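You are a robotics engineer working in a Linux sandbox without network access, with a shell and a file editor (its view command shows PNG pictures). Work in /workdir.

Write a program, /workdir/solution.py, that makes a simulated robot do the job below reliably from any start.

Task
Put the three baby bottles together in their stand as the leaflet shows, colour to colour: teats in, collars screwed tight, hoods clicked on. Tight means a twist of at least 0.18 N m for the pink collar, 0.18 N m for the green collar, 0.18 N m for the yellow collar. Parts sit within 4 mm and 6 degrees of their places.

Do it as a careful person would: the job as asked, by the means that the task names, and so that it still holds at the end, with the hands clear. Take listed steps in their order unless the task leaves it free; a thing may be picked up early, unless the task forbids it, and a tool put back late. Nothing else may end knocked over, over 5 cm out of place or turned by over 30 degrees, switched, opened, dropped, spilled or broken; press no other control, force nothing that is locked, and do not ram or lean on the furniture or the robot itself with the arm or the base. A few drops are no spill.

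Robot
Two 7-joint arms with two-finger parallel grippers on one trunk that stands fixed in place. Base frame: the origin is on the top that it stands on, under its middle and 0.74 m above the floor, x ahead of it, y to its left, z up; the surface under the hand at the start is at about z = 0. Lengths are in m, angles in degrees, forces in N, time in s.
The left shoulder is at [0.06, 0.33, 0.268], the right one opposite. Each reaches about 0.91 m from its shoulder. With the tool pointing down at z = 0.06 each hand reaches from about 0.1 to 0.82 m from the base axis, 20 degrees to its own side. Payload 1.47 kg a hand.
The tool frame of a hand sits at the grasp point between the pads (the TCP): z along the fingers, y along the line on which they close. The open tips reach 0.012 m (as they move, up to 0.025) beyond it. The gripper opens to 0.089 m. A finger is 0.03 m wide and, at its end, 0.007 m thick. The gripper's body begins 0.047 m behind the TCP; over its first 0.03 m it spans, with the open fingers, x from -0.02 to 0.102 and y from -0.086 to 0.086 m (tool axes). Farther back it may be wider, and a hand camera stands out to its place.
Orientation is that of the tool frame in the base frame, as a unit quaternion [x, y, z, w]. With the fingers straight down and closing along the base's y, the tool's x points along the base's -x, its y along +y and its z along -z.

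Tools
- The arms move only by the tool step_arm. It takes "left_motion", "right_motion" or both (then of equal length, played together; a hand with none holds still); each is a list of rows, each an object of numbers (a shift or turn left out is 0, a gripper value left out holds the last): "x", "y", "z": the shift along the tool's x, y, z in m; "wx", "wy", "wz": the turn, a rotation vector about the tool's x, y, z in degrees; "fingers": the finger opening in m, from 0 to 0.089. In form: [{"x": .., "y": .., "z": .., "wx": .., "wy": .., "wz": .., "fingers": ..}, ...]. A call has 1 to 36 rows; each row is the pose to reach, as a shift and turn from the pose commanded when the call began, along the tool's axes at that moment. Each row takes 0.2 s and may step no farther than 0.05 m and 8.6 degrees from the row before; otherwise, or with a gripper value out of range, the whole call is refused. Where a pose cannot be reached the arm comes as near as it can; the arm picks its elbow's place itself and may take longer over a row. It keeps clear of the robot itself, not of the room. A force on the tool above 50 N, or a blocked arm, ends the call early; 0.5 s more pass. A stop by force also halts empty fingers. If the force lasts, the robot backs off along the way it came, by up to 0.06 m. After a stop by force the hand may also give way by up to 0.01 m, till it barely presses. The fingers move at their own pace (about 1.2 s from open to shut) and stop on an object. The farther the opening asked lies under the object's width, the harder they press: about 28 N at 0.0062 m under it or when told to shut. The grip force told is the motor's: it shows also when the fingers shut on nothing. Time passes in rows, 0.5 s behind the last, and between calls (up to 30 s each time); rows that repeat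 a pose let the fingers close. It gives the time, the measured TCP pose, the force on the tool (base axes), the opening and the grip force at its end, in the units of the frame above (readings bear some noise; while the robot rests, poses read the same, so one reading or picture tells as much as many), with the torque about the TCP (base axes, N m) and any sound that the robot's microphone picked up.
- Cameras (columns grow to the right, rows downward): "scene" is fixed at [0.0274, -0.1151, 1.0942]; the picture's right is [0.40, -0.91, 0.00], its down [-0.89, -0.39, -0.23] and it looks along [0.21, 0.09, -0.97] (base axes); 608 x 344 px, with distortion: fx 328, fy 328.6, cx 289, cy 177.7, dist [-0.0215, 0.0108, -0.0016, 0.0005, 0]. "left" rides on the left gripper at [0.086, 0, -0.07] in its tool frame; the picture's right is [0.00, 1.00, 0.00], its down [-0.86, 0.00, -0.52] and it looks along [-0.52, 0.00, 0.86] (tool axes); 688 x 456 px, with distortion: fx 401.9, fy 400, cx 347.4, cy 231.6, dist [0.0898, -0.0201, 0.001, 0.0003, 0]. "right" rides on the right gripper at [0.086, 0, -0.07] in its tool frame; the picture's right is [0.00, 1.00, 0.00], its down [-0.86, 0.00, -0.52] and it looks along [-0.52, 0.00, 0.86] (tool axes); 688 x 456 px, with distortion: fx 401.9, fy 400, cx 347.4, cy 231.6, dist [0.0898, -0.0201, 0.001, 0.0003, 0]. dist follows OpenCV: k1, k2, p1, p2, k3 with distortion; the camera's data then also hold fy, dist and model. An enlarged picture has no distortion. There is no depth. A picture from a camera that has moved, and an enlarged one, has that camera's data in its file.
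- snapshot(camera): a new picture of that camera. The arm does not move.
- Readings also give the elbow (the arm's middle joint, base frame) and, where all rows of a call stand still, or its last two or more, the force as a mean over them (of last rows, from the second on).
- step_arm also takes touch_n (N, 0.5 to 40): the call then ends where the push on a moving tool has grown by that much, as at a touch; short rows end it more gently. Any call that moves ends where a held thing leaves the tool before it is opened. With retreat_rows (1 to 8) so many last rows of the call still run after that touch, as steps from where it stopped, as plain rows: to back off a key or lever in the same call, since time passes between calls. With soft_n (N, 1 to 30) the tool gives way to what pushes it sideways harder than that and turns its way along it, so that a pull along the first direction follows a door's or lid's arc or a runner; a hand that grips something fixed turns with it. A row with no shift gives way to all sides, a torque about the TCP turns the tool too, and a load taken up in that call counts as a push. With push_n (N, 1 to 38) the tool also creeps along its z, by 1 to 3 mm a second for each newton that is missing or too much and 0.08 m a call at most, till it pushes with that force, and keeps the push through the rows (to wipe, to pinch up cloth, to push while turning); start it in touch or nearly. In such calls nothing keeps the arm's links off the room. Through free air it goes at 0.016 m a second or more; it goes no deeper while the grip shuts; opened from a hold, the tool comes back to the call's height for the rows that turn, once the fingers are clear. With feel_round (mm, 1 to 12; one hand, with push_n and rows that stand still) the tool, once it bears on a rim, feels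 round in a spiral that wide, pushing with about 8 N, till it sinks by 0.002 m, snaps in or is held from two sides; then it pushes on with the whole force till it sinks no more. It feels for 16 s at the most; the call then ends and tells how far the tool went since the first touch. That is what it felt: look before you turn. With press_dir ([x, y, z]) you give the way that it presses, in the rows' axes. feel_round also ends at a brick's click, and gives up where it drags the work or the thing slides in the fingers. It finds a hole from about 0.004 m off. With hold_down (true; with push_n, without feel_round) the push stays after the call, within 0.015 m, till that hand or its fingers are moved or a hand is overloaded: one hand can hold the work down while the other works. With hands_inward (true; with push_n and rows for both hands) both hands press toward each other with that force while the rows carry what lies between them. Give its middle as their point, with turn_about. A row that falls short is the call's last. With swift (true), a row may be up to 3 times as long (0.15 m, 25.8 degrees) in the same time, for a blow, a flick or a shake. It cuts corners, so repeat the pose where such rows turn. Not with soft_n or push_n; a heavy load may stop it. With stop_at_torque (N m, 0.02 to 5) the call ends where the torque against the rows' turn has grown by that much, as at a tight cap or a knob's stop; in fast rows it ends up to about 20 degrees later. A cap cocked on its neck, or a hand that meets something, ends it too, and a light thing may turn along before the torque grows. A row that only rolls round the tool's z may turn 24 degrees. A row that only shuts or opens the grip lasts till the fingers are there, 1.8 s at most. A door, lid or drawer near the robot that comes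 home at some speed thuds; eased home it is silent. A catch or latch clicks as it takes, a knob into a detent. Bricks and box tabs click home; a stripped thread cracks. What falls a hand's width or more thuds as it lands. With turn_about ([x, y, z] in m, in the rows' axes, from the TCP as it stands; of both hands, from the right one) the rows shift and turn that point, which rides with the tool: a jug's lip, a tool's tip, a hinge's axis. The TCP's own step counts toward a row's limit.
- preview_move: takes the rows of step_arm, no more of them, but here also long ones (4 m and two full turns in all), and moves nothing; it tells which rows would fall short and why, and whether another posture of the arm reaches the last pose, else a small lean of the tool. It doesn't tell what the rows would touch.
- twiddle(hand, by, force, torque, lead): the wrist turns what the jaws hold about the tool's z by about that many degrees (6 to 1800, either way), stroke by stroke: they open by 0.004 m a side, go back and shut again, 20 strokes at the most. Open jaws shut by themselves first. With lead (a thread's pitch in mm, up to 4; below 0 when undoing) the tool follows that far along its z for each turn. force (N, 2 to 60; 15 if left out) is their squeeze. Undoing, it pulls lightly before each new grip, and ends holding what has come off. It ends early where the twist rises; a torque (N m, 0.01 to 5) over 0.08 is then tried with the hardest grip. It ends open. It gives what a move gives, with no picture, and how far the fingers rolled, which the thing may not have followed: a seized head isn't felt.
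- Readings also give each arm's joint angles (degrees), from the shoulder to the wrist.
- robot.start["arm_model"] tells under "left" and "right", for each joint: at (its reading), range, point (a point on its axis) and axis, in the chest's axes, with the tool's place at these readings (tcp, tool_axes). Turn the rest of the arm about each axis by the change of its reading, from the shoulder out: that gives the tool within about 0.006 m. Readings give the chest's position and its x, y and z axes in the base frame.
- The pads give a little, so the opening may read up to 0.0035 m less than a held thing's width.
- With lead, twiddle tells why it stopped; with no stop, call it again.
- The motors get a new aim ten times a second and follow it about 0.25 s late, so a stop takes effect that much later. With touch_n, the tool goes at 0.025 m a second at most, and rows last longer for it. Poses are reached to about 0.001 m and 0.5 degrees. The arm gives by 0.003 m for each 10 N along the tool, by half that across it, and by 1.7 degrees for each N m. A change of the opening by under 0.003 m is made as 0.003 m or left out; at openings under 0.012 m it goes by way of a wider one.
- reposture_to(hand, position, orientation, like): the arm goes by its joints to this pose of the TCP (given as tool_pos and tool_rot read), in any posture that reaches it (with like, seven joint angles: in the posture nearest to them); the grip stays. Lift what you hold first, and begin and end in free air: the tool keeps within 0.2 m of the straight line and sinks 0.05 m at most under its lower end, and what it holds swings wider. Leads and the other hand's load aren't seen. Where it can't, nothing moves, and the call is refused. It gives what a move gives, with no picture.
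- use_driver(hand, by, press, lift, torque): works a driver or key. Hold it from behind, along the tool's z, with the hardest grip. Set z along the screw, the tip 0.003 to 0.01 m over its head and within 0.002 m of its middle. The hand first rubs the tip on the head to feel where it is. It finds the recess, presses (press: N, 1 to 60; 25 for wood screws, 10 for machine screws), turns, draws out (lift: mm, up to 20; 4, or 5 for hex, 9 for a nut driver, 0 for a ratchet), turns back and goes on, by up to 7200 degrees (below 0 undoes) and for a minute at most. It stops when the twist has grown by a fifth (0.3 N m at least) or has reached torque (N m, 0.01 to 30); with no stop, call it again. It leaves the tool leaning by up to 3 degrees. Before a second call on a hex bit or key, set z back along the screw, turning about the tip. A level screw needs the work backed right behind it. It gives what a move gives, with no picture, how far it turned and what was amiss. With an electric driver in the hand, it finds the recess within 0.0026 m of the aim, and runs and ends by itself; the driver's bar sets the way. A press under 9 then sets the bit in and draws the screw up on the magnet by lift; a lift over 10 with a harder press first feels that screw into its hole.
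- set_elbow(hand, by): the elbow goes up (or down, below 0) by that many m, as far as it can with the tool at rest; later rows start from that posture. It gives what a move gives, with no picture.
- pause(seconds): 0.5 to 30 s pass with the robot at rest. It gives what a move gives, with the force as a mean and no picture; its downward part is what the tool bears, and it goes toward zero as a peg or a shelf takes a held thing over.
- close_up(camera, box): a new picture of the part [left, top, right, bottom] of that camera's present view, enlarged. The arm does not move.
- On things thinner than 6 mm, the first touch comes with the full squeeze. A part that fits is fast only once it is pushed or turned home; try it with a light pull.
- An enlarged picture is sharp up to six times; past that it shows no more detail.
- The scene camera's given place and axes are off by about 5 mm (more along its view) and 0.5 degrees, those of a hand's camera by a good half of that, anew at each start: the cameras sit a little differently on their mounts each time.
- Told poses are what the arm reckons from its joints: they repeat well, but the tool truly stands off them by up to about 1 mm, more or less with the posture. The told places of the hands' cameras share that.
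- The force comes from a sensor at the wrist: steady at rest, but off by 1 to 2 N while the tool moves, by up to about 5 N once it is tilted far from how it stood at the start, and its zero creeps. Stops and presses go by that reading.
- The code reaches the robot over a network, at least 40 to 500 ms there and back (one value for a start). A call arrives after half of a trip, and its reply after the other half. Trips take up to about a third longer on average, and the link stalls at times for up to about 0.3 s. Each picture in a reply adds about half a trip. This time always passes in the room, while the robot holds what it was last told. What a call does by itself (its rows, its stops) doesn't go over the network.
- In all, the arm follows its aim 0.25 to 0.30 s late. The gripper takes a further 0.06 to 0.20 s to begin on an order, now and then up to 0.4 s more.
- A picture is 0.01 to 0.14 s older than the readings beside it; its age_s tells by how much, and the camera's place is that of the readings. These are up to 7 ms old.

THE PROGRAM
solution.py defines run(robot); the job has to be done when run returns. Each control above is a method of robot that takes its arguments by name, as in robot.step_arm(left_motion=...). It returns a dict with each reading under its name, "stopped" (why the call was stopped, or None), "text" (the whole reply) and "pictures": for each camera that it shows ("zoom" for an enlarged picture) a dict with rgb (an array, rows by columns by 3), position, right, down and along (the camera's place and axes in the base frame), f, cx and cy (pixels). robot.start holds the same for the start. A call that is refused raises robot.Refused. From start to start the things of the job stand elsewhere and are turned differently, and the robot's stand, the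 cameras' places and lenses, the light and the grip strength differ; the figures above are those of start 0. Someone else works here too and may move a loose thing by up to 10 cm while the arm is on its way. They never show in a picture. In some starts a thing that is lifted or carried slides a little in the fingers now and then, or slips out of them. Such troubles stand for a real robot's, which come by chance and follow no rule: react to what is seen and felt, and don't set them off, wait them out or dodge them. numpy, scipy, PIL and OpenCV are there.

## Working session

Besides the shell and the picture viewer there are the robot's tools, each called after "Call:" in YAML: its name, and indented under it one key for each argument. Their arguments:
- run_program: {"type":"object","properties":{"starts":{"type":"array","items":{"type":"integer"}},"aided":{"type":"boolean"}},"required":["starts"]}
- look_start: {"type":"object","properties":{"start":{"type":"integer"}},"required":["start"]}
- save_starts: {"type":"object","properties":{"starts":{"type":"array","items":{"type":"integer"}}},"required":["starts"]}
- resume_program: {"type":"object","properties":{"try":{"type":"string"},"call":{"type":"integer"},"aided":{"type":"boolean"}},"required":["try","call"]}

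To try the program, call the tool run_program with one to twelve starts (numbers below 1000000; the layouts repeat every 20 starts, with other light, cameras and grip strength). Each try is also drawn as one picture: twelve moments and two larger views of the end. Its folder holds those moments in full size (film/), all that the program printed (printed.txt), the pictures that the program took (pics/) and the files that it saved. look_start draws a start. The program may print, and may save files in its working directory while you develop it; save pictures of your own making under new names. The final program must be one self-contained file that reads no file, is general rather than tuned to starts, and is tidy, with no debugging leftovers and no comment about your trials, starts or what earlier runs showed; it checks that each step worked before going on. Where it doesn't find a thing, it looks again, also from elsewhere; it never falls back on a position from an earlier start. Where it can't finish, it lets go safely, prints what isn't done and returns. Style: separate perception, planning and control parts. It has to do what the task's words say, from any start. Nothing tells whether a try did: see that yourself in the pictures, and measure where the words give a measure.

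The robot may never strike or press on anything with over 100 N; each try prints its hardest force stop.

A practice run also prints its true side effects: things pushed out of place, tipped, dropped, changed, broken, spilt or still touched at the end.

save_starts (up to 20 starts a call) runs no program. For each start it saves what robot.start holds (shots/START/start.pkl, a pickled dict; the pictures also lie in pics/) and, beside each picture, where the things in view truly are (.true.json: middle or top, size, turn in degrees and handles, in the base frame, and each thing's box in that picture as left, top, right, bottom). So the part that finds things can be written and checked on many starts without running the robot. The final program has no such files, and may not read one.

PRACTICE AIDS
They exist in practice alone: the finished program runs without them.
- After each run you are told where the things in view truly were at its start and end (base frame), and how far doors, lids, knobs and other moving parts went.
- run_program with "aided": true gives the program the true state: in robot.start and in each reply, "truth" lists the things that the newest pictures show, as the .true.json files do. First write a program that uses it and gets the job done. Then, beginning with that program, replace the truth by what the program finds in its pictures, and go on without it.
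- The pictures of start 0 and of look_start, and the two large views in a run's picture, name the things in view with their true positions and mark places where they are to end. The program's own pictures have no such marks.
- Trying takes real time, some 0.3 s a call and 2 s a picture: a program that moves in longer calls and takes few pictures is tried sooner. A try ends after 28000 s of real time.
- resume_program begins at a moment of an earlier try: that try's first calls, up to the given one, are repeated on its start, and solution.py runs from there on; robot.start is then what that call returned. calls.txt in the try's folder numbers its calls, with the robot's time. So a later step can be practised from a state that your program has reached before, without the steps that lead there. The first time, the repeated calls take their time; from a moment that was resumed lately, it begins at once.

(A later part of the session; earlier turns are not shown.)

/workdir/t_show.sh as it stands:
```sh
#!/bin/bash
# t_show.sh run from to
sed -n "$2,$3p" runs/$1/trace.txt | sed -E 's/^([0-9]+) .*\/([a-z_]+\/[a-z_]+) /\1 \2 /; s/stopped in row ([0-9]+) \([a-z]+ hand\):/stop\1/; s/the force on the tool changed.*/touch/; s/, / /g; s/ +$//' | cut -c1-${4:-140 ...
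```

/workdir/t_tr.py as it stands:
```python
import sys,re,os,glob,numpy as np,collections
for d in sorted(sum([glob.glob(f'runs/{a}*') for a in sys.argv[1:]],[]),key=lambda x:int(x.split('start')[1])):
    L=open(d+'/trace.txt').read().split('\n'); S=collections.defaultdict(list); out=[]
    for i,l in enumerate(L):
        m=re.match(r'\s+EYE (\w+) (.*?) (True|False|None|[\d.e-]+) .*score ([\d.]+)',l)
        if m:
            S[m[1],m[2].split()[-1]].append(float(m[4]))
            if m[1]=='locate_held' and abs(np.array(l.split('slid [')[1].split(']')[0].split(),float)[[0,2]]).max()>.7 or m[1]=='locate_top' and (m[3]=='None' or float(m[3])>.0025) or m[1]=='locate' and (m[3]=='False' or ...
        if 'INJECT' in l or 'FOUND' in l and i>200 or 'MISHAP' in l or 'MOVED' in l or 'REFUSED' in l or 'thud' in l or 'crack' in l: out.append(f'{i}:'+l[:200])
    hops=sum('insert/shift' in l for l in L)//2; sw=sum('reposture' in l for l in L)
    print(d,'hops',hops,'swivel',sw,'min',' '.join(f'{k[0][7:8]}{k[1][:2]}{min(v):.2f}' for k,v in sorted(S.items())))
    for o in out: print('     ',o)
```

Call:
run_program:
  starts: [40,41,42,43,44,45,46,47,50,51,52,53]
  aided: true

```text
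start 40: the program ran to its end; ended at 1084 s after 613 calls; force stops 0; side effects: none; picture: runs/040_start40/film.png
truly, at the start (base frame, m): bottle stand middle [0.382, -0.042, 0.02], turned -91.0 degrees; pink baby bottle middle [0.235, 0.206, 0.056], turned -88.0 degrees; teat middle [0.531, 0.361, 0.019], turned 77.0 degrees; green baby bottle middle [0.379, 0.311, 0.056], turned -175.0 degrees; teat middle [0.442, 0.194, 0.019], turned -152.0 degrees; yellow baby bottle middle [0.556, 0.029, 0.056], turned 120.0 degrees; teat middle [0.332, 0.149, 0.019], turned 33.0 degrees; pink collar middle [0.285, -0.427, 0.009], turned -132.0 degrees; pink hood middle [0.53, -0.126, 0.023], turned 146.0 degrees; green collar middle [0.201, -0.281, 0.009], turned -172.0 degrees; green hood middle [0.216, -0.186, 0.023], turned -163.0 degrees; yellow collar middle [0.248, 0.047, 0.009], turned 124.0 degrees; yellow hood middle [0.318, -0.275, 0.023], turned 10.0 degrees; leaflet middle [0.711, -0.004, 0.133], turned -89.0 degrees
truly, at the end (base frame, m): bottle stand middle [0.382, -0.042, 0.02], turned -91.0 degrees; pink baby bottle middle [0.383, 0.048, 0.064], turned -130.0 degrees; teat middle [0.381, -0.132, 0.135], turned 18.0 degrees; green baby bottle middle [0.381, -0.043, 0.064], turned 135.0 degrees; teat middle [0.381, -0.042, 0.135], turned 179.0 degrees; yellow baby bottle middle [0.38, -0.132, 0.064], turned 129.0 degrees; teat middle [0.384, 0.048, 0.135], turned -7.0 degrees; pink collar middle [0.383, 0.048, 0.117], turned 78.0 degrees; pink hood middle [0.383, 0.048, 0.141], turned 176.0 degrees; green collar middle [0.381, -0.043, 0.117], turned -21.0 degrees; green hood middle [0.381, -0.043, 0.141], turned -143.0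 degrees; yellow collar middle [0.38, -0.132, 0.117], turned -117.0 degrees; yellow hood middle [0.38, -0.132, 0.141], turned 20.0 degrees; leaflet middle [0.711, -0.004, 0.133], turned -89.0 degrees
Trouble: the left hand does not get to its place.
The pink collar is tight: 0.36 N m after 583 degrees.
The green collar is tight: 0.36 N m after 571 degrees.
The yellow collar is tight: 0.39 N m after 582 degrees.
All three bottles are put together.

start 41: the program ran to its end; ended at 1052 s after 609 calls; force stops 0; side effects: none; picture: runs/040_start41/film.png
truly, at the start (base frame, m): bottle stand middle [0.413, -0.158, 0.02], turned -90.0 degrees; pink baby bottle middle [0.523, 0.098, 0.056], turned 92.0 degrees; teat middle [0.476, 0.175, 0.019], turned 46.0 degrees; green baby bottle middle [0.217, -0.17, 0.056], turned -134.0 degrees; teat middle [0.18, 0.019, 0.019], turned 102.0 degrees; yellow baby bottle middle [0.39, 0.185, 0.056], turned -127.0 degrees; pink collar middle [0.508, -0.394, 0.009], turned 131.0 degrees; pink hood middle [0.309, -0.135, 0.023], turned 120.0 degrees; green collar middle [0.261, -0.413, 0.009], turned 42.0 degrees; green hood middle [0.521, -0.217, 0.023], turned 4.0 degrees; yellow collar middle [0.492, -0.608, 0.009], turned 142.0 degrees; yellow hood middle [0.403, -0.353, 0.023], turned -104.0 degrees; leaflet middle [0.688, -0.206, 0.133], turned -82.0 degrees
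truly, at the end (base frame, m): bottle stand middle [0.414, -0.158, 0.02], turned -90.0 degrees; pink baby bottle middle [0.413, -0.068, 0.064], turned 92.0 degrees; teat middle [0.413, -0.158, 0.135], turned 26.0 degrees; green baby bottle middle [0.413, -0.158, 0.064], turned -113.0 degrees; teat middle [0.413, -0.067, 0.135], turned 121.0 degrees; yellow baby bottle middle [0.414, -0.248, 0.064], turned -168.0 degrees; teat middle [0.414, -0.248, 0.135], turned 38.0 degrees; pink collar middle [0.413, -0.068, 0.117], turned -32.0 degrees; pink hood middle [0.413, -0.068, 0.141], turned 95.0 degrees; green collar middle [0.413, -0.158, 0.117], turned 166.0 degrees; green hood middle [0.413, -0.158, 0.141], turned 38.0 degrees; yellow collar middle [0.414, -0.248, 0.117], turned -42.0 degrees; yellow hood middle [0.414, -0.248, 0.141], turned -4.0 degrees; leaflet middle [0.688, -0.206, 0.133], turned -82.0 degrees
Trouble: the left hand does not get to its place.
The pink collar is tight: 0.41 N m after 584 degrees.
The green collar is tight: 0.39 N m after 628 degrees.
The yellow collar is tight: 0.38 N m after 580 degrees.
All three bottles are put together.

start 42: the program ran to its end; ended at 1146 s after 657 calls; force stops 0; side effects: none; picture: runs/040_start42/film.png
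truly, at the start (base frame, m): bottle stand middle [0.37, 0.158, 0.02], turned -27.0 degrees; pink baby bottle middle [0.214, 0.519, 0.056], turned -149.0 degrees; teat middle [0.396, 0.304, 0.019], turned 144.0 degrees; green baby bottle middle [0.367, 0.41, 0.056], turned 144.0 degrees; teat middle [0.312, 0.326, 0.019], turned -89.0 degrees; teat middle [0.185, 0.349, 0.019], turned 56.0 degrees; pink collar middle [0.119, 0.037, 0.009], turned -151.0 degrees; pink hood middle [0.303, -0.138, 0.023], turned 138.0 degrees; green hood middle [0.169, 0.24, 0.023], turned 123.0 degrees; yellow collar middle [0.096, -0.053, 0.009], turned 58.0 degrees; yellow hood middle [0.299, -0.046, 0.023], turned -15.0 degrees; leaflet middle [0.635, 0.161, 0.133], turned -92.0 degrees
truly, at the end (base frame, m): bottle stand middle [0.371, 0.158, 0.02], turned -27.0 degrees; pink baby bottle middle [0.29, 0.2, 0.064], turned 130.0 degrees; teat middle [0.371, 0.16, 0.135], turned 123.0 degrees; green baby bottle middle [0.371, 0.159, 0.064], turned 103.0 degrees; teat middle [0.29, 0.2, 0.135], turned -90.0 degrees; yellow baby bottle middle [0.452, 0.118, 0.064], turned -137.0 degrees; teat middle [0.451, 0.119, 0.135], turned 13.0 degrees; pink collar middle [0.29, 0.2, 0.117], turned 16.0 degrees; pink hood middle [0.29, 0.2, 0.141], turned 171.0 degrees; green collar middle [0.371, 0.159, 0.117], turned 119.0 degrees; green hood middle [0.371, 0.159, 0.141], turned 153.0 degrees; yellow collar middle [0.452, 0.118, 0.117], turned -147.0 degrees; yellow hood middle [0.452, 0.118, 0.141], turned 15.0 degrees; leaflet middle [0.635, 0.161, 0.133], turned -92.0 degrees
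The pink collar is tight: 0.54 N m after 576 degrees.
Trouble: the green collar slipped out of the fingers.
The green collar is tight: 0.40 N m after 571 degrees.
The yellow collar is tight: 0.33 N m after 576 degrees.
All three bottles are put together.

start 43: the program ran to its end; ended at 1437 s after 671 calls; force stops 0; side effects: none; picture: runs/040_start43/film.png
truly, at the start (base frame, m): bottle stand middle [0.365, 0.131, 0.02], turned -90.0 degrees; pink baby bottle middle [0.467, 0.199, 0.056], turned -160.0 degrees; teat middle [0.058, 0.227, 0.019], turned 106.0 degrees; green baby bottle middle [0.399, 0.458, 0.056], turned -149.0 degrees; teat middle [0.199, 0.11, 0.019], turned 8.0 degrees; yellow baby bottle middle [0.227, 0.353, 0.056], turned 108.0 degrees; teat middle [0.289, 0.464, 0.019], turned 92.0 degrees; pink collar middle [0.265, 0.245, 0.009], turned -148.0 degrees; pink hood middle [0.114, -0.1, 0.023], turned -153.0 degrees; green collar middle [0.373, -0.165, 0.009], turned -130.0 degrees; green hood middle [0.228, -0.038, 0.023], turned 109.0 degrees; yellow collar middle [0.467, 0.103, 0.009], turned 20.0 degrees; yellow hood middle [0.332, -0.072, 0.023], turned -76.0 degrees; leaflet middle [0.646, 0.077, 0.133], turned -99.0 degrees; bud vase middle [0.71, 0.69, 0.075], turned -90.0 degrees
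truly, at the end (base frame, m): bottle stand middle [0.367, 0.131, 0.02], turned -90.0 degrees; pink baby bottle middle [0.367, 0.22, 0.064], turned -160.0 degrees; teat middle [0.367, 0.13, 0.135], turned 157.0 degrees; green baby bottle middle [0.367, 0.13, 0.064], turned 87.0 degrees; teat middle [0.367, 0.22, 0.135], turned 2.0 degrees; yellow baby bottle middle [0.367, 0.04, 0.064], turned 36.0 degrees; teat middle [0.367, 0.04, 0.135], turned 11.0 degrees; pink collar middle [0.367, 0.22, 0.117], turned 21.0 degrees; pink hood middle [0.367, 0.22, 0.141], turned -173.0 degrees; green collar middle [0.367, 0.13, 0.117], turned 43.0 degrees; green hood middle [0.367, 0.13, 0.141], turned 140.0 degrees; yellow collar middle [0.367, 0.04, 0.117], turned -165.0 degrees; yellow hood middle [0.367, 0.04, 0.141], turned -66.0 degrees; leaflet middle [0.646, 0.077, 0.133], turned -99.0 degrees
Trouble: the green bottle slipped out of the fingers.
Trouble: the pink collar slipped out of the fingers.
The pink collar is tight: 0.47 N m after 587 degrees.
The green collar is tight: 0.52 N m after 579 degrees.
The yellow collar is tight: 0.41 N m after 576 degrees.
All three bottles are put together.

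start 44: the program ran to its end; ended at 1145 s after 532 calls; force stops 0; side effects: none; picture: runs/040_start44/film.png
truly, at the start (base frame, m): bottle stand middle [0.403, 0.089, 0.02], turned -80.0 degrees; pink baby bottle middle [0.225, 0.089, 0.056], turned 152.0 degrees; teat middle [0.207, 0.347, 0.019], turned 127.0 degrees; green baby bottle middle [0.557, 0.168, 0.056], turned -142.0 degrees; teat middle [0.275, 0.268, 0.019], turned -83.0 degrees; yellow baby bottle middle [0.384, 0.411, 0.056], turned 109.0 degrees; teat middle [0.371, 0.296, 0.019], turned 74.0 degrees; pink collar middle [0.485, -0.297, 0.009], turned -87.0 degrees; pink hood middle [0.396, -0.128, 0.023], turned -27.0 degrees; green collar middle [0.299, -0.214, 0.009], turned 108.0 degrees; green hood middle [0.521, 0.075, 0.023], turned -83.0 degrees; yellow collar middle [0.505, -0.132, 0.009], turned -12.0 degrees; yellow hood middle [0.281, -0.061, 0.023], turned -96.0 degrees; leaflet middle [0.732, 0.078, 0.133], turned -93.0 degrees
truly, at the end (base frame, m): bottle stand middle [0.403, 0.089, 0.02], turned -80.0 degrees; pink baby bottle middle [0.387, 0.178, 0.064], turned -171.0 degrees; teat middle [0.419, 0.001, 0.135], turned 69.0 degrees; green baby bottle middle [0.403, 0.089, 0.064], turned -162.0 degrees; teat middle [0.404, 0.089, 0.135], turned -102.0 degrees; yellow baby bottle middle [0.42, 0.001, 0.064], turned 59.0 degrees; teat middle [0.387, 0.178, 0.135], turned 71.0 degrees; pink collar middle [0.387, 0.178, 0.117], turned 89.0 degrees; pink hood middle [0.387, 0.178, 0.141], turned -7.0 degrees; green collar middle [0.403, 0.089, 0.117], turned -69.0 degrees; green hood middle [0.403, 0.089, 0.141], turned -93.0 degrees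; yellow collar middle [0.42, 0.001, 0.117], turned 172.0 degrees; yellow hood middle [0.42, 0.001, 0.141], turned -86.0 degrees; leaflet middle [0.732, 0.078, 0.133], turned -93.0 degrees
The pink collar is tight: 0.37 N m after 611 degrees.
The green collar is tight: 0.51 N m after 579 degrees.
The yellow collar is tight: 0.49 N m after 568 degrees.
All three bottles are put together.

start 45: the program ran to its end; ended at 985 s after 604 calls; force stops 0; side effects: none; picture: runs/040_start45/film.png
truly, at the start (base frame, m): bottle stand middle [0.444, 0.024, 0.02], turned -8.0 degrees; pink baby bottle middle [0.338, 0.42, 0.056], turned 4.0 degrees; teat middle [0.153, 0.208, 0.019], turned 95.0 degrees; green baby bottle middle [0.326, 0.313, 0.056], turned -167.0 degrees; teat middle [0.253, 0.035, 0.019], turned 126.0 degrees; yellow baby bottle middle [0.635, 0.333, 0.056], turned 104.0 degrees; teat middle [0.23, 0.28, 0.019], turned 133.0 degrees; pink collar middle [0.35, -0.211, 0.009], turned 113.0 degrees; pink hood middle [0.267, -0.102, 0.023], turned -49.0 degrees; green collar middle [0.457, -0.31, 0.009], turned -112.0 degrees; green hood middle [0.354, 0.149, 0.023], turned 49.0 degrees; yellow collar middle [0.214, -0.252, 0.009], turned -108.0 degrees; yellow hood middle [0.139, 0.039, 0.023], turned -18.0 degrees; leaflet middle [0.744, 0.054, 0.133], turned -90.0 degrees
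truly, at the end (base frame, m): bottle stand middle [0.445, 0.024, 0.02], turned -8.0 degrees; pink baby bottle middle [0.356, 0.037, 0.064], turned -58.0 degrees; teat middle [0.535, 0.013, 0.135], turned 113.0 degrees; green baby bottle middle [0.444, 0.025, 0.064], turned 154.0 degrees; teat middle [0.356, 0.037, 0.135], turned 127.0 degrees; yellow baby bottle middle [0.534, 0.013, 0.064], turned 74.0 degrees; teat middle [0.444, 0.025, 0.135], turned -175.0 degrees; pink collar middle [0.356, 0.037, 0.117], turned -92.0 degrees; pink hood middle [0.356, 0.037, 0.141], turned -47.0 degrees; green collar middle [0.444, 0.025, 0.117], turned 71.0 degrees; green hood middle [0.444, 0.025, 0.141], turned 49.0 degrees; yellow collar middle [0.534, 0.013, 0.117], turned 33.0 degrees; yellow hood middle [0.534, 0.013, 0.141], turned 152.0 degrees; leaflet middle [0.744, 0.054, 0.133], turned -90.0 degrees
The pink collar is tight: 0.42 N m after 597 degrees.
Trouble: the right hand does not get to its place.
The green collar is tight: 0.50 N m after 577 degrees.
The yellow collar is tight: 0.38 N m after 579 degrees.
All three bottles are put together.

start 46: the program ran to its end; ended at 976 s after 564 calls; force stops 0; side effects: none; picture: runs/040_start46/film.png
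truly, at the start (base frame, m): bottle stand middle [0.37, 0.0, 0.02], turned -90.0 degrees; pink baby bottle middle [0.477, 0.176, 0.056], turned 50.0 degrees; teat middle [0.226, 0.387, 0.019], turned 34.0 degrees; green baby bottle middle [0.146, 0.154, 0.056], turned -26.0 degrees; teat middle [0.303, 0.47, 0.019], turned -9.0 degrees; yellow baby bottle middle [0.376, 0.241, 0.056], turned 174.0 degrees; teat middle [0.29, 0.229, 0.019], turned -40.0 degrees; pink collar middle [0.169, -0.029, 0.009], turned 90.0 degrees; pink hood middle [0.269, -0.06, 0.023], turned 166.0 degrees; green hood middle [0.468, -0.019, 0.023], turned -23.0 degrees; yellow collar middle [0.247, 0.102, 0.009], turned 122.0 degrees; yellow hood middle [0.204, -0.428, 0.023], turned -165.0 degrees; leaflet middle [0.646, -0.07, 0.133], turned -90.0 degrees
truly, at the end (base frame, m): bottle stand middle [0.371, 0.001, 0.02], turned -90.0 degrees; pink baby bottle middle [0.371, 0.091, 0.064], turned 27.0 degrees; teat middle [0.372, 0.001, 0.135], turned -38.0 degrees; green baby bottle middle [0.371, 0.001, 0.064], turned 53.0 degrees; teat middle [0.37, -0.09, 0.135], turned -89.0 degrees; yellow baby bottle middle [0.37, -0.09, 0.064], turned 144.0 degrees; teat middle [0.371, 0.091, 0.135], turned -59.0 degrees; pink collar middle [0.371, 0.091, 0.117], turned -94.0 degrees; pink hood middle [0.371, 0.091, 0.141], turned -74.0 degrees; green collar middle [0.371, 0.001, 0.117], turned -107.0 degrees; green hood middle [0.371, 0.001, 0.141], turned 7.0 degrees; yellow collar middle [0.37, -0.09, 0.117], turned -99.0 degrees; yellow hood middle [0.37, -0.09, 0.141], turned -85.0 degrees; leaflet middle [0.646, -0.07, 0.133], turned -90.0 degrees
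The pink collar is tight: 0.34 N m after 583 degrees.
The green collar is tight: 0.52 N m after 577 degrees.
The yellow collar is tight: 0.46 N m after 581 degrees.
All three bottles are put together.

start 47: the program ran to its end; ended at 984 s after 625 calls; force stops 0; side effects: none; picture: runs/040_start47/film.png
truly, at the start (base frame, m): bottle stand middle [0.408, 0.152, 0.02], turned -91.0 degrees; pink baby bottle middle [0.567, 0.386, 0.056], turned -120.0 degrees; teat middle [0.38, 0.39, 0.019], turned -136.0 degrees; green baby bottle middle [0.461, 0.397, 0.056], turned -52.0 degrees; teat middle [0.568, 0.298, 0.019], turned -160.0 degrees; yellow baby bottle middle [0.266, 0.06, 0.056], turned 160.0 degrees; teat middle [0.299, 0.473, 0.019], turned -109.0 degrees; pink collar middle [0.251, -0.044, 0.009], turned 42.0 degrees; pink hood middle [0.315, 0.176, 0.023], turned -21.0 degrees; green collar middle [0.461, -0.078, 0.009], turned -11.0 degrees; green hood middle [0.378, -0.169, 0.023], turned -120.0 degrees; yellow collar middle [0.35, -0.249, 0.009], turned 73.0 degrees; yellow hood middle [0.561, 0.003, 0.023], turned 128.0 degrees; leaflet middle [0.739, 0.094, 0.133], turned -88.0 degrees; bud vase middle [0.76, 0.69, 0.075], turned -90.0 degrees
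truly, at the end (base frame, m): bottle stand middle [0.409, 0.152, 0.02], turned -90.0 degrees; pink baby bottle middle [0.409, 0.241, 0.064], turned -139.0 degrees; teat middle [0.409, 0.242, 0.135], turned -156.0 degrees; green baby bottle middle [0.409, 0.151, 0.064], turned -112.0 degrees; teat middle [0.409, 0.151, 0.135], turned -171.0 degrees; yellow baby bottle middle [0.409, 0.062, 0.064], turned 158.0 degrees; teat middle [0.409, 0.062, 0.135], turned -179.0 degrees; pink collar middle [0.409, 0.241, 0.117], turned -124.0 degrees; pink hood middle [0.409, 0.241, 0.141], turned -162.0 degrees; green collar middle [0.409, 0.151, 0.117], turned 91.0 degrees; green hood middle [0.409, 0.151, 0.141], turned -101.0 degrees; yellow collar middle [0.409, 0.062, 0.117], turned -123.0 degrees; yellow hood middle [0.409, 0.062, 0.141], turned 118.0 degrees; leaflet middle [0.739, 0.094, 0.133], turned -88.0 degrees
The pink collar is tight: 0.38 N m after 585 degrees.
The green collar is tight: 0.43 N m after 639 degrees.
The yellow collar is tight: 0.36 N m after 583 degrees.
All three bottles are put together.

start 50: the program ran to its end; ended at 1097 s after 636 calls; force stops 0; side effects: none; picture: runs/040_start50/film.png
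truly, at the start (base frame, m): bottle stand middle [0.459, 0.079, 0.02], turned -174.0 degrees; pink baby bottle middle [0.297, 0.193, 0.056], turned -97.0 degrees; teat middle [0.321, 0.387, 0.019], turned -64.0 degrees; green baby bottle middle [0.177, 0.259, 0.056], turned -37.0 degrees; teat middle [0.515, 0.444, 0.019], turned -162.0 degrees; yellow baby bottle middle [0.249, 0.114, 0.056], turned -162.0 degrees; teat middle [0.353, 0.294, 0.019], turned -85.0 degrees; pink collar middle [0.278, -0.143, 0.009], turned -72.0 degrees; pink hood middle [0.182, -0.009, 0.023], turned -174.0 degrees; green collar middle [0.555, -0.064, 0.009], turned 108.0 degrees; green hood middle [0.408, -0.085, 0.023], turned 142.0 degrees; yellow collar middle [0.448, -0.23, 0.009], turned 22.0 degrees; yellow hood middle [0.324, -0.229, 0.023], turned -44.0 degrees
truly, at the end (base frame, m): bottle stand middle [0.46, 0.077, 0.02], turned -174.0 degrees; pink baby bottle middle [0.55, 0.087, 0.064], turned -137.0 degrees; teat middle [0.46, 0.077, 0.135], turned -105.0 degrees; green baby bottle middle [0.46, 0.077, 0.064], turned -137.0 degrees; teat middle [0.37, 0.067, 0.135], turned 146.0 degrees; yellow baby bottle middle [0.37, 0.067, 0.064], turned -152.0 degrees; teat middle [0.549, 0.087, 0.135], turned -106.0 degrees; pink collar middle [0.55, 0.087, 0.117], turned 67.0 degrees; pink hood middle [0.55, 0.087, 0.141], turned -134.0 degrees; green collar middle [0.46, 0.077, 0.117], turned -93.0 degrees; green hood middle [0.46, 0.077, 0.141], turned 152.0 degrees; yellow collar middle [0.37, 0.067, 0.117], turned -165.0 degrees; yellow hood middle [0.37, 0.067, 0.141], turned -14.0 degrees; leaflet middle [0.753, 0.154, 0.133], turned -90.0 degrees
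Trouble: the yellow bottle slipped out of the fingers.
Trouble: the yellow bottle is not where it was.
Trouble: the teat slipped out of the fingers.
The pink collar is tight: 0.40 N m after 581 degrees.
The green collar is tight: 0.40 N m after 573 degrees.
The yellow collar is tight: 0.34 N m after 584 degrees.
All three bottles are put together.

start 51: the program ran to its end; ended at 1138 s after 694 calls; force stops 0; side effects: none; picture: runs/040_start51/film.png
truly, at the start (base frame, m): bottle stand middle [0.478, -0.144, 0.02], turned -180.0 degrees; pink baby bottle middle [0.442, 0.052, 0.056], turned 80.0 degrees; teat middle [0.551, 0.082, 0.019], turned 33.0 degrees; green baby bottle middle [0.335, 0.366, 0.056], turned 120.0 degrees; teat middle [0.25, -0.229, 0.019], turned 47.0 degrees; yellow baby bottle middle [0.222, -0.089, 0.056], turned -98.0 degrees; teat middle [0.33, 0.126, 0.019], turned 112.0 degrees; pink collar middle [0.393, -0.318, 0.009], turned 89.0 degrees; pink hood middle [0.406, -0.046, 0.023], turned -151.0 degrees; green collar middle [0.473, -0.377, 0.009], turned -3.0 degrees; green hood middle [0.302, -0.451, 0.023], turned 23.0 degrees; yellow collar middle [0.15, 0.026, 0.009], turned 87.0 degrees; yellow hood middle [0.518, -0.264, 0.023], turned -174.0 degrees
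truly, at the end (base frame, m): bottle stand middle [0.478, -0.147, 0.02], turned 179.0 degrees; pink baby bottle middle [0.568, -0.149, 0.064], turned 62.0 degrees; teat middle [0.568, -0.149, 0.135], turned 1.0 degrees; green baby bottle middle [0.478, -0.147, 0.064], turned 70.0 degrees; teat middle [0.478, -0.147, 0.135], turned 66.0 degrees; yellow baby bottle middle [0.388, -0.145, 0.064], turned -128.0 degrees; teat middle [0.388, -0.146, 0.135], turned 81.0 degrees; pink collar middle [0.568, -0.149, 0.117], turned -127.0 degrees; pink hood middle [0.568, -0.149, 0.141], turned 149.0 degrees; green collar middle [0.478, -0.147, 0.117], turned 145.0 degrees; green hood middle [0.478, -0.147, 0.141], turned 73.0 degrees; yellow collar middle [0.388, -0.145, 0.117], turned -154.0 degrees; yellow hood middle [0.388, -0.145, 0.141], turned -93.0 degrees; leaflet middle [0.742, -0.052, 0.133], turned -89.0 degrees
Trouble: the pink bottle does not go into its place.
The pink collar is tight: 0.43 N m after 600 degrees.
The green collar is tight: 0.34 N m after 606 degrees.
The yellow collar is tight: 0.43 N m after 583 degrees.
All three bottles are put together.

start 52: the program ran to its end; ended at 917 s after 568 calls; force stops 0; side effects: none; picture: runs/040_start52/film.png
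truly, at the start (base frame, m): bottle stand middle [0.409, 0.18, 0.02], turned 8.0 degrees; pink baby bottle middle [0.565, 0.296, 0.056], turned 100.0 degrees; teat middle [0.336, 0.307, 0.019], turned 100.0 degrees; green baby bottle middle [0.221, 0.404, 0.056], turned -41.0 degrees; teat middle [0.418, 0.297, 0.019], turned -42.0 degrees; yellow baby bottle middle [0.322, 0.555, 0.056], turned 173.0 degrees; teat middle [0.336, 0.384, 0.019], turned 100.0 degrees; pink collar middle [0.138, 0.159, 0.009], turned -33.0 degrees; pink hood middle [0.296, 0.035, 0.023], turned 109.0 degrees; green hood middle [0.495, -0.159, 0.023], turned -143.0 degrees; yellow collar middle [0.273, -0.163, 0.009], turned -109.0 degrees; yellow hood middle [0.424, 0.039, 0.023], turned 151.0 degrees; leaflet middle [0.67, -0.017, 0.133], turned -92.0 degrees; bud vase middle [0.76, 0.64, 0.075], turned -90.0 degrees
truly, at the end (base frame, m): bottle stand middle [0.409, 0.179, 0.02], turned 9.0 degrees; pink baby bottle middle [0.32, 0.165, 0.064], turned 70.0 degrees; teat middle [0.321, 0.165, 0.135], turned 71.0 degrees; green baby bottle middle [0.409, 0.179, 0.064], turned -72.0 degrees; teat middle [0.409, 0.178, 0.135], turned -83.0 degrees; yellow baby bottle middle [0.498, 0.192, 0.064], turned 112.0 degrees; teat middle [0.498, 0.192, 0.135], turned 69.0 degrees; pink collar middle [0.32, 0.165, 0.117], turned -125.0 degrees; pink hood middle [0.32, 0.165, 0.141], turned 128.0 degrees; green collar middle [0.409, 0.179, 0.117], turned -96.0 degrees; green hood middle [0.409, 0.179, 0.141], turned -112.0 degrees; yellow collar middle [0.498, 0.192, 0.117], turned 59.0 degrees; yellow hood middle [0.498, 0.192, 0.141], turned 171.0 degrees; leaflet middle [0.67, -0.017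, 0.133], turned -92.0 degrees
The pink collar is tight: 0.38 N m after 581 degrees.
The green collar is tight: 0.33 N m after 570 degrees.
The yellow collar is tight: 0.51 N m after 611 degrees.
All three bottles are put together.

start 53: the program ran to its end; ended at 974 s after 532 calls; force stops 0; side effects: none; picture: runs/040_start53/film.png
truly, at the start (base frame, m): bottle stand middle [0.474, -0.312, 0.02], turned 85.0 degrees; pink baby bottle middle [0.329, 0.044, 0.056], turned -107.0 degrees; teat middle [0.297, 0.514, 0.019], turned 159.0 degrees; green baby bottle middle [0.358, 0.239, 0.056], turned -113.0 degrees; teat middle [0.454, -0.086, 0.019], turned 123.0 degrees; teat middle [0.43, 0.041, 0.019], turned 35.0 degrees; pink hood middle [0.386, -0.034, 0.023], turned -178.0 degrees; green collar middle [0.18, -0.5, 0.009], turned -130.0 degrees; green hood middle [0.51, 0.037, 0.023], turned -68.0 degrees; yellow hood middle [0.205, -0.282, 0.023], turned -49.0 degrees; leaflet middle [0.692, 0.007, 0.133], turned -87.0 degrees
truly, at the end (base frame, m): bottle stand middle [0.474, -0.313, 0.02], turned 85.0 degrees; pink baby bottle middle [0.466, -0.403, 0.064], turned -168.0 degrees; teat middle [0.482, -0.224, 0.135], turned 118.0 degrees; green baby bottle middle [0.474, -0.313, 0.064], turned -134.0 degrees; teat middle [0.466, -0.403, 0.135], turned 101.0 degrees; yellow baby bottle middle [0.482, -0.224, 0.064], turned -174.0 degrees; teat middle [0.474, -0.314, 0.135], turned 5.0 degrees; pink collar middle [0.466, -0.403, 0.117], turned 11.0 degrees; pink hood middle [0.466, -0.403, 0.141], turned 132.0 degrees; green collar middle [0.474, -0.313, 0.117], turned 66.0 degrees; green hood middle [0.474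, -0.313, 0.141], turned -69.0 degrees; yellow collar middle [0.482, -0.224, 0.117], turned 169.0 degrees; yellow hood middle [0.482, -0.224, 0.141], turned -29.0 degrees
The pink collar is tight: 0.42 N m after 590 degrees.
The green collar is tight: 0.38 N m after 575 degrees.
The yellow collar is tight: 0.38 N m after 581 degrees.
All three bottles are put together.
```

```bash
cd /workdir; python3 t_tr.py 040 | grep -v "MOVED\|FOUND\|locate_held\|True moved" | cut -c1-190
```

```text
runs/040_start40 hops 1 swivel 24 min bo0.64 co0.86 ho0.92 te0.87 hbo0.86 hco0.90 hho0.90 hte0.54 tbo0.66 tco0.82 tcu0.88 tho0.86 tte0.81
      307:   MISHAP ('the left hand does not get to its place',)
runs/040_start41 hops 0 swivel 25 min bo0.81 co0.87 ho0.83 te0.77 hbo0.77 hco0.89 hho0.92 hte0.48 tbo0.65 tco0.85 tcu0.91 tho0.88 tte0.87
      290:   MISHAP ('the left hand does not get to its place',)
runs/040_start42 hops 0 swivel 33 min bo0.79 co0.83 ho0.77 te0.87 hbo0.83 hco0.80 hho0.79 hte0.42 tbo0.71 tco0.71 tcu0.86 tho0.81 tte0.73
      393:307 go_above/_tr/travel/sweep l [0.4018, -0.1331, 0.211] y122 F [0.5, 0.4, -0.7] T 0.02 o 0.0126 1.2  stopped in row 10 (left hand): the held thing left the tool; the commanded pos
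      395:   MISHAP ('the green collar slipped out of the fingers',)
runs/040_start43 hops 2 swivel 23 min bo0.76 co0.88 ho0.88 te0.79 hbo0.73 hco0.90 hho0.87 hte0.44 tbo0.60 tco0.82 tcu0.88 tho0.88 tte0.81
      104:74 go_above/_tr/travel/sweep l [0.423, 0.3549, 0.2428] y178 F [0.1, -0.3, 0.6] T 0.0 o 0.0211 1.8  stopped in row 7 (left hand): the held thing left the tool; the commanded pose is
      106:   MISHAP ('the green bottle slipped out of the fingers',)
      384:271 go_above/_tr/travel/sweep r [0.2853, 0.2404, 0.2226] y-153 F [-0.8, -0.9, 0.0] T 0.0 o 0.0 11.2  stopped in row 6 (right hand): the held thing left the tool; the commanded pose
      386:   MISHAP ('the pink collar slipped out of the fingers',)
runs/040_start44 hops 0 swivel 4 min bo0.73 co0.89 ho0.89 te0.76 hbo0.80 hco0.87 hho0.86 hte0.45 tbo0.67 tco0.76 tcu0.87 tho0.83 tte0.77
runs/040_start45 hops 0 swivel 33 min bo0.84 co0.05 ho0.78 te0.91 hbo0.74 hco0.89 hho0.85 hte0.49 tbo0.66 tco0.77 tcu0.87 tho0.79 tte0.87
      385:   MISHAP ('the right hand does not get to its place',)
runs/040_start46 hops 0 swivel 26 min bo0.83 co0.91 ho0.71 te0.82 hbo0.65 hco0.85 hho0.75 hte0.51 tbo0.74 tco0.73 tcu0.87 tho0.78 tte0.84
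runs/040_start47 hops 0 swivel 35 min bo0.81 co0.88 ho0.76 te0.82 hbo0.74 hco0.84 hho0.83 hte0.45 tbo0.69 tco0.79 tcu0.87 tho0.80 tte0.85
runs/040_start50 hops 1 swivel 16 min bo0.21 co0.89 ho0.91 te0.92 hbo0.31 hco0.87 hho0.90 hte0.48 tbo0.65 tco0.73 tcu0.84 tho0.81 tte0.79
      147:   MISHAP ('the yellow bottle slipped out of the fingers',)
      187: locate yellow bottle False moved 0.0 score 0.21  err [ -77.4 -850.6] z 0.0000/0.008 tilt 0
      188:   MISHAP ('the yellow bottle is not where it was',)
      271: locate_top yellow cup 0.0027793882679769343  score 0.89 
      351:243 go_above/_tr/travel/sweep l [0.4967, 0.2601, 0.2032] y169 F [0.8, -0.4, 0.1] T -0.02 o 0.0175 0.2  stopped in row 10 (left hand): the held thing left the tool; the commanded po
      352:   MISHAP ('the teat slipped out of the fingers',)
runs/040_start51 hops 15 swivel 15 min bo0.74 co0.87 ho0.80 te0.02 hbo0.46 hco0.84 hho0.82 hte0.42 tbo0.64 tco0.77 tcu0.82 tho0.79 tte0.79
      142: locate_top pink cup 0.0026255735976483926  score 0.82 
      170:   MISHAP ('the pink bottle does not go into its place',)
      272: locate_top green cup 0.0030171969324026553  score 0.85 
runs/040_start52 hops 0 swivel 25 min bo0.77 co0.89 ho0.90 te0.85 hbo0.75 hco0.80 hho0.91 hte0.48 tbo0.75 tco0.78 tcu0.88 tho0.79 tte0.86
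runs/040_start53 hops 0 swivel 19 min bo0.82 co0.88 ho0.85 te0.83 hbo0.86 hco0.83 hho0.87 hte0.48 tbo0.72 tco0.77 tcu0.88 tho0.89 tte0.84
```

```bash
cd /workdir; ls -ld --time-style=full-iso runs/03[6-9]* runs/040* | awk '{print $7,$9}' | cut -c1-8,19- | tr '\n' ';'; echo; ./t_show.sh 040_start50 138 150 170; grep -n "CANDS\|FOUND" runs/040_start50/trace.txt | cut -c1-330 | sed -n 2,6p;  ./t_show.sh 040_start51 62 100 150
```

```text
19:38:22 runs/036_start108;19:35:16 runs/036_start109;21:08:04 runs/037_start18;20:23:34 runs/037_start3;19:48:07 runs/037_start5;21:43:09 runs/038_start11;22:12:23 runs/038_start18;22:07:59 runs/038_start5;22:00:34 runs/038_start7;23:22:39 runs/039_start11;00:09:31 runs/040_start40;00:08:17 runs/040_start41;00:10:37 runs/040_start42;00:19:21 runs/040_start43;00:09:54 runs/040_start44;00:05:22 runs/040_start45;00:06:18 runs/040_start46;00:07:15 runs/040_start47;00:14:11 runs/040_start50;00:10:59 runs/040_start51;00:04:55 runs/040_start52;00:04:10 runs/040_start53;
99 view/picture snapshot
100 shift/move l [0.2487 0.1143 0.1707] y130 F [0.4 -0.1 0.4] T 0.0 o 0.0492 25.3
101 travel/sweep l [0.3701 0.0703 0.1782] y150 F [0.2 -0.2 0.1] T 0.0 o 0.0492 25.4
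   TRAVEL [ 41. -34.   8. 157.   5.  57.  -6.] goal [ 39.  -9.   1. 135.   0.  54.  10.] got [ 32.  -9.   8. 135.   2.  54.   9.] elbow off 0.005
102 view/picture snapshot
   EYE locate_held yellow bottle None slid [0.  0.4 0. ] ax [-0.001 -0.    -1.   ] score 0.72  err [-0.8  0.4] z 0.0974/0.098 tilt 0
   EYE locate_top yellow cup 0.000743285846867135  score 0.89
103 settle_at/move l [0.3702 0.0713 0.1264] y150 F [0.0 0.1 -0.1] T 0.0 o 0.0492 24.9
104 lower_to/rest l [0.3703 0.0712 0.1267] y150 F [0.0 0.08 -0.09] T 0.0 o 0.0492 25.6
105 shift/move l [0.372 0.0692 0.122] y150 F [0.1 0.9 7.1] T 0.02 o 0.0413 16.8  stop6 touch
   MISHAP ('the yellow bottle slipped out of the fingers',)
106 shift/move r [0.3212 -0.4802 0.3813] y150 F [-0.06 -0.16 -0.08] T 0.0 o 0.0888 0.0
107 clear_hands/fingers r [0.3212 -0.4802 0.3813] y150 F [-0.09 -0.16 -0.07] T -0.01 o 0.0888 0.1
182:   CANDS [('0.72', 'bottle', [0.293, -0.781], 90), ('0.71', 'bottle', [0.292, -0.782], 93), ('0.58', 'bottle', [0.208, -0.666], 94), ('0.57', 'bottle', [0.204, -0.668], 90), ('0.57', 'bottle', [0.04, -0.669], 90), ('0.57', 'bottle', [0.298, -0.675], 90), ('0.56', 'bottle', [0.297, -0.589], 91), ('0.55', 'bottle', [0.042, -0.
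183:   FOUND [('yellow bottle', [0.287, -0.836, 0.026], [0.11, 0.99, -0.0])] unseen []
250:   CANDS [('0.59', 'bottle', [0.044, -0.669], 90), ('0.56', 'bottle', [0.045, -0.667], 90), ('0.56', 'bottle', [0.8, 0.419], 90), ('0.54', 'bottle', [0.202, -0.668], 90), ('0.54', 'bottle', [0.205, -0.666], 95), ('0.52', 'bottle', [0.8, 0.419], 86), ('0.49', 'bottle', [0.833, 0.377], 90), ('0.47', 'bottle', [0.832, 0.377], 8
251:   FOUND [] unseen [('bottle', ['yellow'])]
387:   CANDS [('0.96', 'teat', [0.507, 0.296], 0), ('0.92', 'teat', [0.507, 0.295], 1), ('0.66', 'teat', [0.51, 0.3], 111), ('0.66', 'teat', [0.51, 0.301], 113), ('0.58', 'teat', [0.306, -0.743], 111), ('0.58', 'teat', [0.306, -0.777], 111), ('0.55', 'teat', [0.305, -0.777], 111), ('0.49', 'teat', [0.304, -0.742], 108)]
   TRAVEL [ 23. -42. -32. 120. -21.  97.  25.] goal [ 45.  17.   0. 106.  -0.  58.  -5.] got [ 58.  17. -14. 106.   4.  58.  -8.] elbow off 0.017
42 view/picture snapshot
   EYE locate pink bottle True moved 0.5 score 0.82  err [0.3 0.9] z 0.0000/0.000 tilt 0
43 settle_at/move r [0.4423 0.053 0.143] y-130 F [-0.2 -0.2 -0.1] T 0.0 o 0.066 0.1
44 view/picture snapshot
   EYE locate pink bottle True moved 0.5 score 0.83  err [-0.2  0.8] z 0.0000/0.000 tilt 0
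45 come_down_to/move r [0.442 0.0524 0.0799] y-130 F [-0.1 0.1 0.1] T 0.0 o 0.066 0.1
46 view/picture snapshot
   EYE locate pink bottle True moved 0.5 score 0.74  err [-0.6  0.4] z 0.0000/0.000 tilt 0
47 pick/fingers r [0.4419 0.0533 0.0801] y-130 F [-0.2 -0.07 0.44] T 0.0 o 0.05 24.6
48 view/picture snapshot
49 shift/move r [0.4415 0.053 0.1695] y-130 F [-0.2 0.0 -0.1] T 0.0 o 0.05 23.4
50 travel/sweep r [0.5698 -0.1436 0.1782] y-160 F [-0.2 -0.1 -0.2] T 0.0 o 0.0496 23.5
   TRAVEL [ 56.  17. -12. 106.   4.  58.  -8.] goal [ 20.  16.   0. 105.  -0.  59.   0.] got [ 42.  18. -25. 104.   9.  60.  -6.] elbow off 0.031
51 swivel/reposture r [0.5696 -0.1435 0.1786] y-160 F [-0.1 0.1 -0.4] T -0.01 o 0.0496 24.1  dq 1
52 swivel/reposture r [0.5694 -0.1435 0.1784] y-160 F [-0.3 0.1 -0.1] T 0.0 o 0.0496 23.9  dq 0
53 view/picture snapshot
   EYE locate_held pink bottle None slid [0.5 0.1 2.1] ax [-0.009  0.    -1.   ] score 0.46  err [-4.5 -0.8] z 0.0959/0.072 tilt 1
   EYE locate_top pink cup 0.00028531871532438876  score 0.86
54 settle_at/move r [0.5688 -0.1429 0.1283] y-160 F [-0.5 -0.2 -0.4] T 0.01 o 0.0496 24.0
55 shift/move r [0.5695 -0.1434 0.1282] y-160 F [-2.0 -0.2 0.0] T 0.03 o 0.0496 23.4
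56 lower_to/rest r [0.5698 -0.1434 0.1284] y-160 F [-1.98 -0.44 0.01] T 0.02 o 0.0496 23.8
57 shift/move r [0.5696 -0.1436 0.1148] y-160 F [-0.8 -0.1 0.6] T 0.0 o 0.0496 24.2  stop6 touch
58 shift/move r [0.5696 -0.1436 0.1148] y-160 F [-1.24 -0.43 2.44] T 0.0 o 0.0496 23.8
59 shift/move r [0.5694 -0.1436 0.1178] y-160 F [-0.2 -0.1 -0.4] T -0.01 o 0.0496 23.5
60 shift/move r [0.5694 -0.1436 0.118] y-160 F [1.0 0.3 -0.1] T 0.0 o 0.0496 24.0
61 lower_to/rest r [0.5693 -0.1436 0.1179] y-160 F [0.82 0.44 0.02] T 0.0 o 0.0496 23.7
62 shift/move r [0.5696 -0.1436 0.1153] y-160 F [0.2 0.1 0.9] T 0.0 o 0.0496 23.9  stop3 touch
63 shift/move r [0.5691 -0.1439 0.1151] y-160 F [0.63 0.37 1.77] T 0.0 o 0.0496 24.2
64 shift/move r [0.5687 -0.144 0.1174] y-160 F [-0.2 0.2 -0.2] T 0.0 o 0.0496 24.1
65 shift/move r [0.5686 -0.1451 0.1189] y-160 F [0.4 0.5 0.0] T 0.0 o 0.0496 23.4
66 lower_to/rest r [0.5685 -0.1451 0.1186] y-160 F [0.6 0.62 0.0] T -0.01 o 0.0496 23.6
67 shift/move r [0.5686 -0.145 0.1146] y-160 F [0.0 0.2 0.7] T 0.0 o 0.0496 23.9  stop3 touch
68 shift/move r [0.5681 -0.1452 0.1145] y-160 F [0.56 0.5 1.69] T 0.0 o 0.0496 23.6
69 shift/move r [0.5677 -0.1455 0.1172] y-160 F [-0.2 -0.1 -0.3] T 0.01 o 0.0496 24.1
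70 shift/move r [0.5668 -0.1449 0.1184] y-160 F [0.3 0.1 -0.4] T 0.01 o 0.0496 23.7
71 lower_to/rest r [0.5668 -0.1449 0.1183] y-160 F [0.41 0.22 -0.14] T 0.01 o 0.0496 23.8
72 shift/move r [0.567 -0.1447 0.1146] y-160 F [0.0 0.0 0.6] T 0.0 o 0.0496 23.9  stop3 touch
73 shift/move r [0.5672 -0.1446 0.1146] y-160 F [-0.62 -0.08 2.47] T 0.0 o 0.0496 24.3
```

```bash
cd /workdir; ./t_show.sh 040_start40 297 307 170; echo; ./t_show.sh 040_start41 283 290 170; echo;  ./t_show.sh 040_start45 378 385 170
```

```text
   TRAVEL [ 36.   6.  13. 111.  -2.  64.   0.] goal [-30. -33.  -0. 122.  -0.  91.   0.] got [ -2. -36. -18. 122. -11.  93.  13.] elbow off 0.079
217 screw/fingers l [0.3189 0.4801 0.3799] y-150 F [-0.1 0.36 -0.13] T 0.0 o 0.0684 0.0
218 travel/sweep l [0.3771 0.0567 0.1886] y130 F [-1.1 -0.2 3.1] T 0.14 o 0.0684 0.0
   TRAVEL [  8. -38. -24. 122. -15.  94.  18.] goal [-43.  67.  71. 173. -11. -76. -67.] got [  14.  -21.   22.  170.  160.   54. -163.] elbow off 0.390
219 settle_at/move l [0.3763 0.0559 0.1692] y130 F [-1.0 -0.1 3.2] T 0.13 o 0.0684 0.0
220 shift/move l [0.3763 0.0558 0.1691] y130 F [-1.0 -0.1 3.1] T 0.13 o 0.0684 0.1
221 shift/move l [0.3763 0.0559 0.1691] y130 F [-1.1 -0.1 3.2] T 0.14 o 0.0684 0.0
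222 screw/move l [0.3774 0.0556 0.1239] y130 F [-1.2 -0.3 3.3] T 0.17 o 0.0684 0.1    ['left hand out of reach approached as far as the arm can']
223 settle_at/move l [0.3773 0.0555 0.124] y130 F [-1.3 -0.4 3.3] T 0.18 o 0.0684 0.0    ['left hand out of reach approached as far as the arm can']
224 settle_at/move l [0.3773 0.0555 0.124] y130 F [-1.2 -0.4 3.3] T 0.17 o 0.0684 0.0    ['left hand out of reach approached as far as the arm can']
225 settle_at/move l [0.3773 0.0555 0.124] y130 F [-1.1 -0.3 3.3] T 0.16 o 0.0684 0.1    ['left hand out of reach approached as far as the arm can']

   TRAVEL [  5. -37. -23. 122. -13.  94.  16.] goal [-19.  76.  76. 152.   2. -79. -72.] got [ -38.  -39.   92.  151.  175.   52. -138.] elbow off 0.479
202 settle_at/move l [0.4063 -0.0578 0.1791] y130 F [-3.0 0.7 -0.6] T 0.24 o 0.0675 0.1    ['left hand out of reach approached as far as the arm can']
203 settle_at/move l [0.4055 -0.0577 0.1695] y129 F [-2.9 0.9 -0.3] T 0.23 o 0.0675 0.2
204 shift/move l [0.4055 -0.0578 0.1695] y129 F [-2.9 1.0 -0.3] T 0.21 o 0.0675 0.0
205 screw/move l [0.4058 -0.058 0.1504] y129 F [-3.0 1.0 -0.5] T 0.23 o 0.0675 0.0    ['left hand out of reach approached as far as the arm can']
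206 settle_at/move l [0.4072 -0.0569 0.1027] y129 F [-3.0 1.3 -0.9] T 0.21 o 0.0675 0.0    ['left hand out of reach approached as far as the arm can']
207 settle_at/move l [0.4072 -0.057 0.0904] y129 F [-3.1 1.0 -1.0] T 0.25 o 0.0675 0.0    ['left hand out of reach approached as far as the arm can']
208 settle_at/move l [0.4065 -0.0562 0.0862] y129 F [-3.4 1.2 -0.7] T 0.26 o 0.0675 0.0    ['left hand out of reach approached as far as the arm can']

286 travel/sweep r [0.464 -0.0246 0.2441] y-54 F [0.3 0.1 0.4] T 0.01 o 0.0597 0.0
287 travel/sweep r [0.4446 0.0254 0.2229] y-40 F [0.3 0.0 0.0] T 0.03 o 0.0597 0.0
   TRAVEL [  2. -37. -21. 122. -12.  93.  15.] goal [ 43.  10.  -0. 105.   0.  65. -97.] got [ 43.  10.  -0. 105.   0.  64. -97.] elbow off 0.001
288 view/picture snapshot
   EYE locate_top green collar 0.0005518032136641631  score 0.83  err [0.2 0.7] z 0.1130/0.113 tilt 0
289 settle_at/move r [0.4441 0.0252 0.1736] y-40 F [0.1 0.1 -0.1] T 0.01 o 0.0597 0.0    ['right hand out of reach approached as far as the arm can']
290 settle_at/move r [0.444 0.0252 0.1736] y-40 F [0.3 0.4 0.6] T 0.01 o 0.0597 0.0    ['right hand out of reach approached as far as the arm can']
291 settle_at/move r [0.444 0.0252 0.1736] y-40 F [0.4 0.5 0.5] T 0.01 o 0.0597 0.1    ['right hand out of reach approached as far as the arm can']
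```

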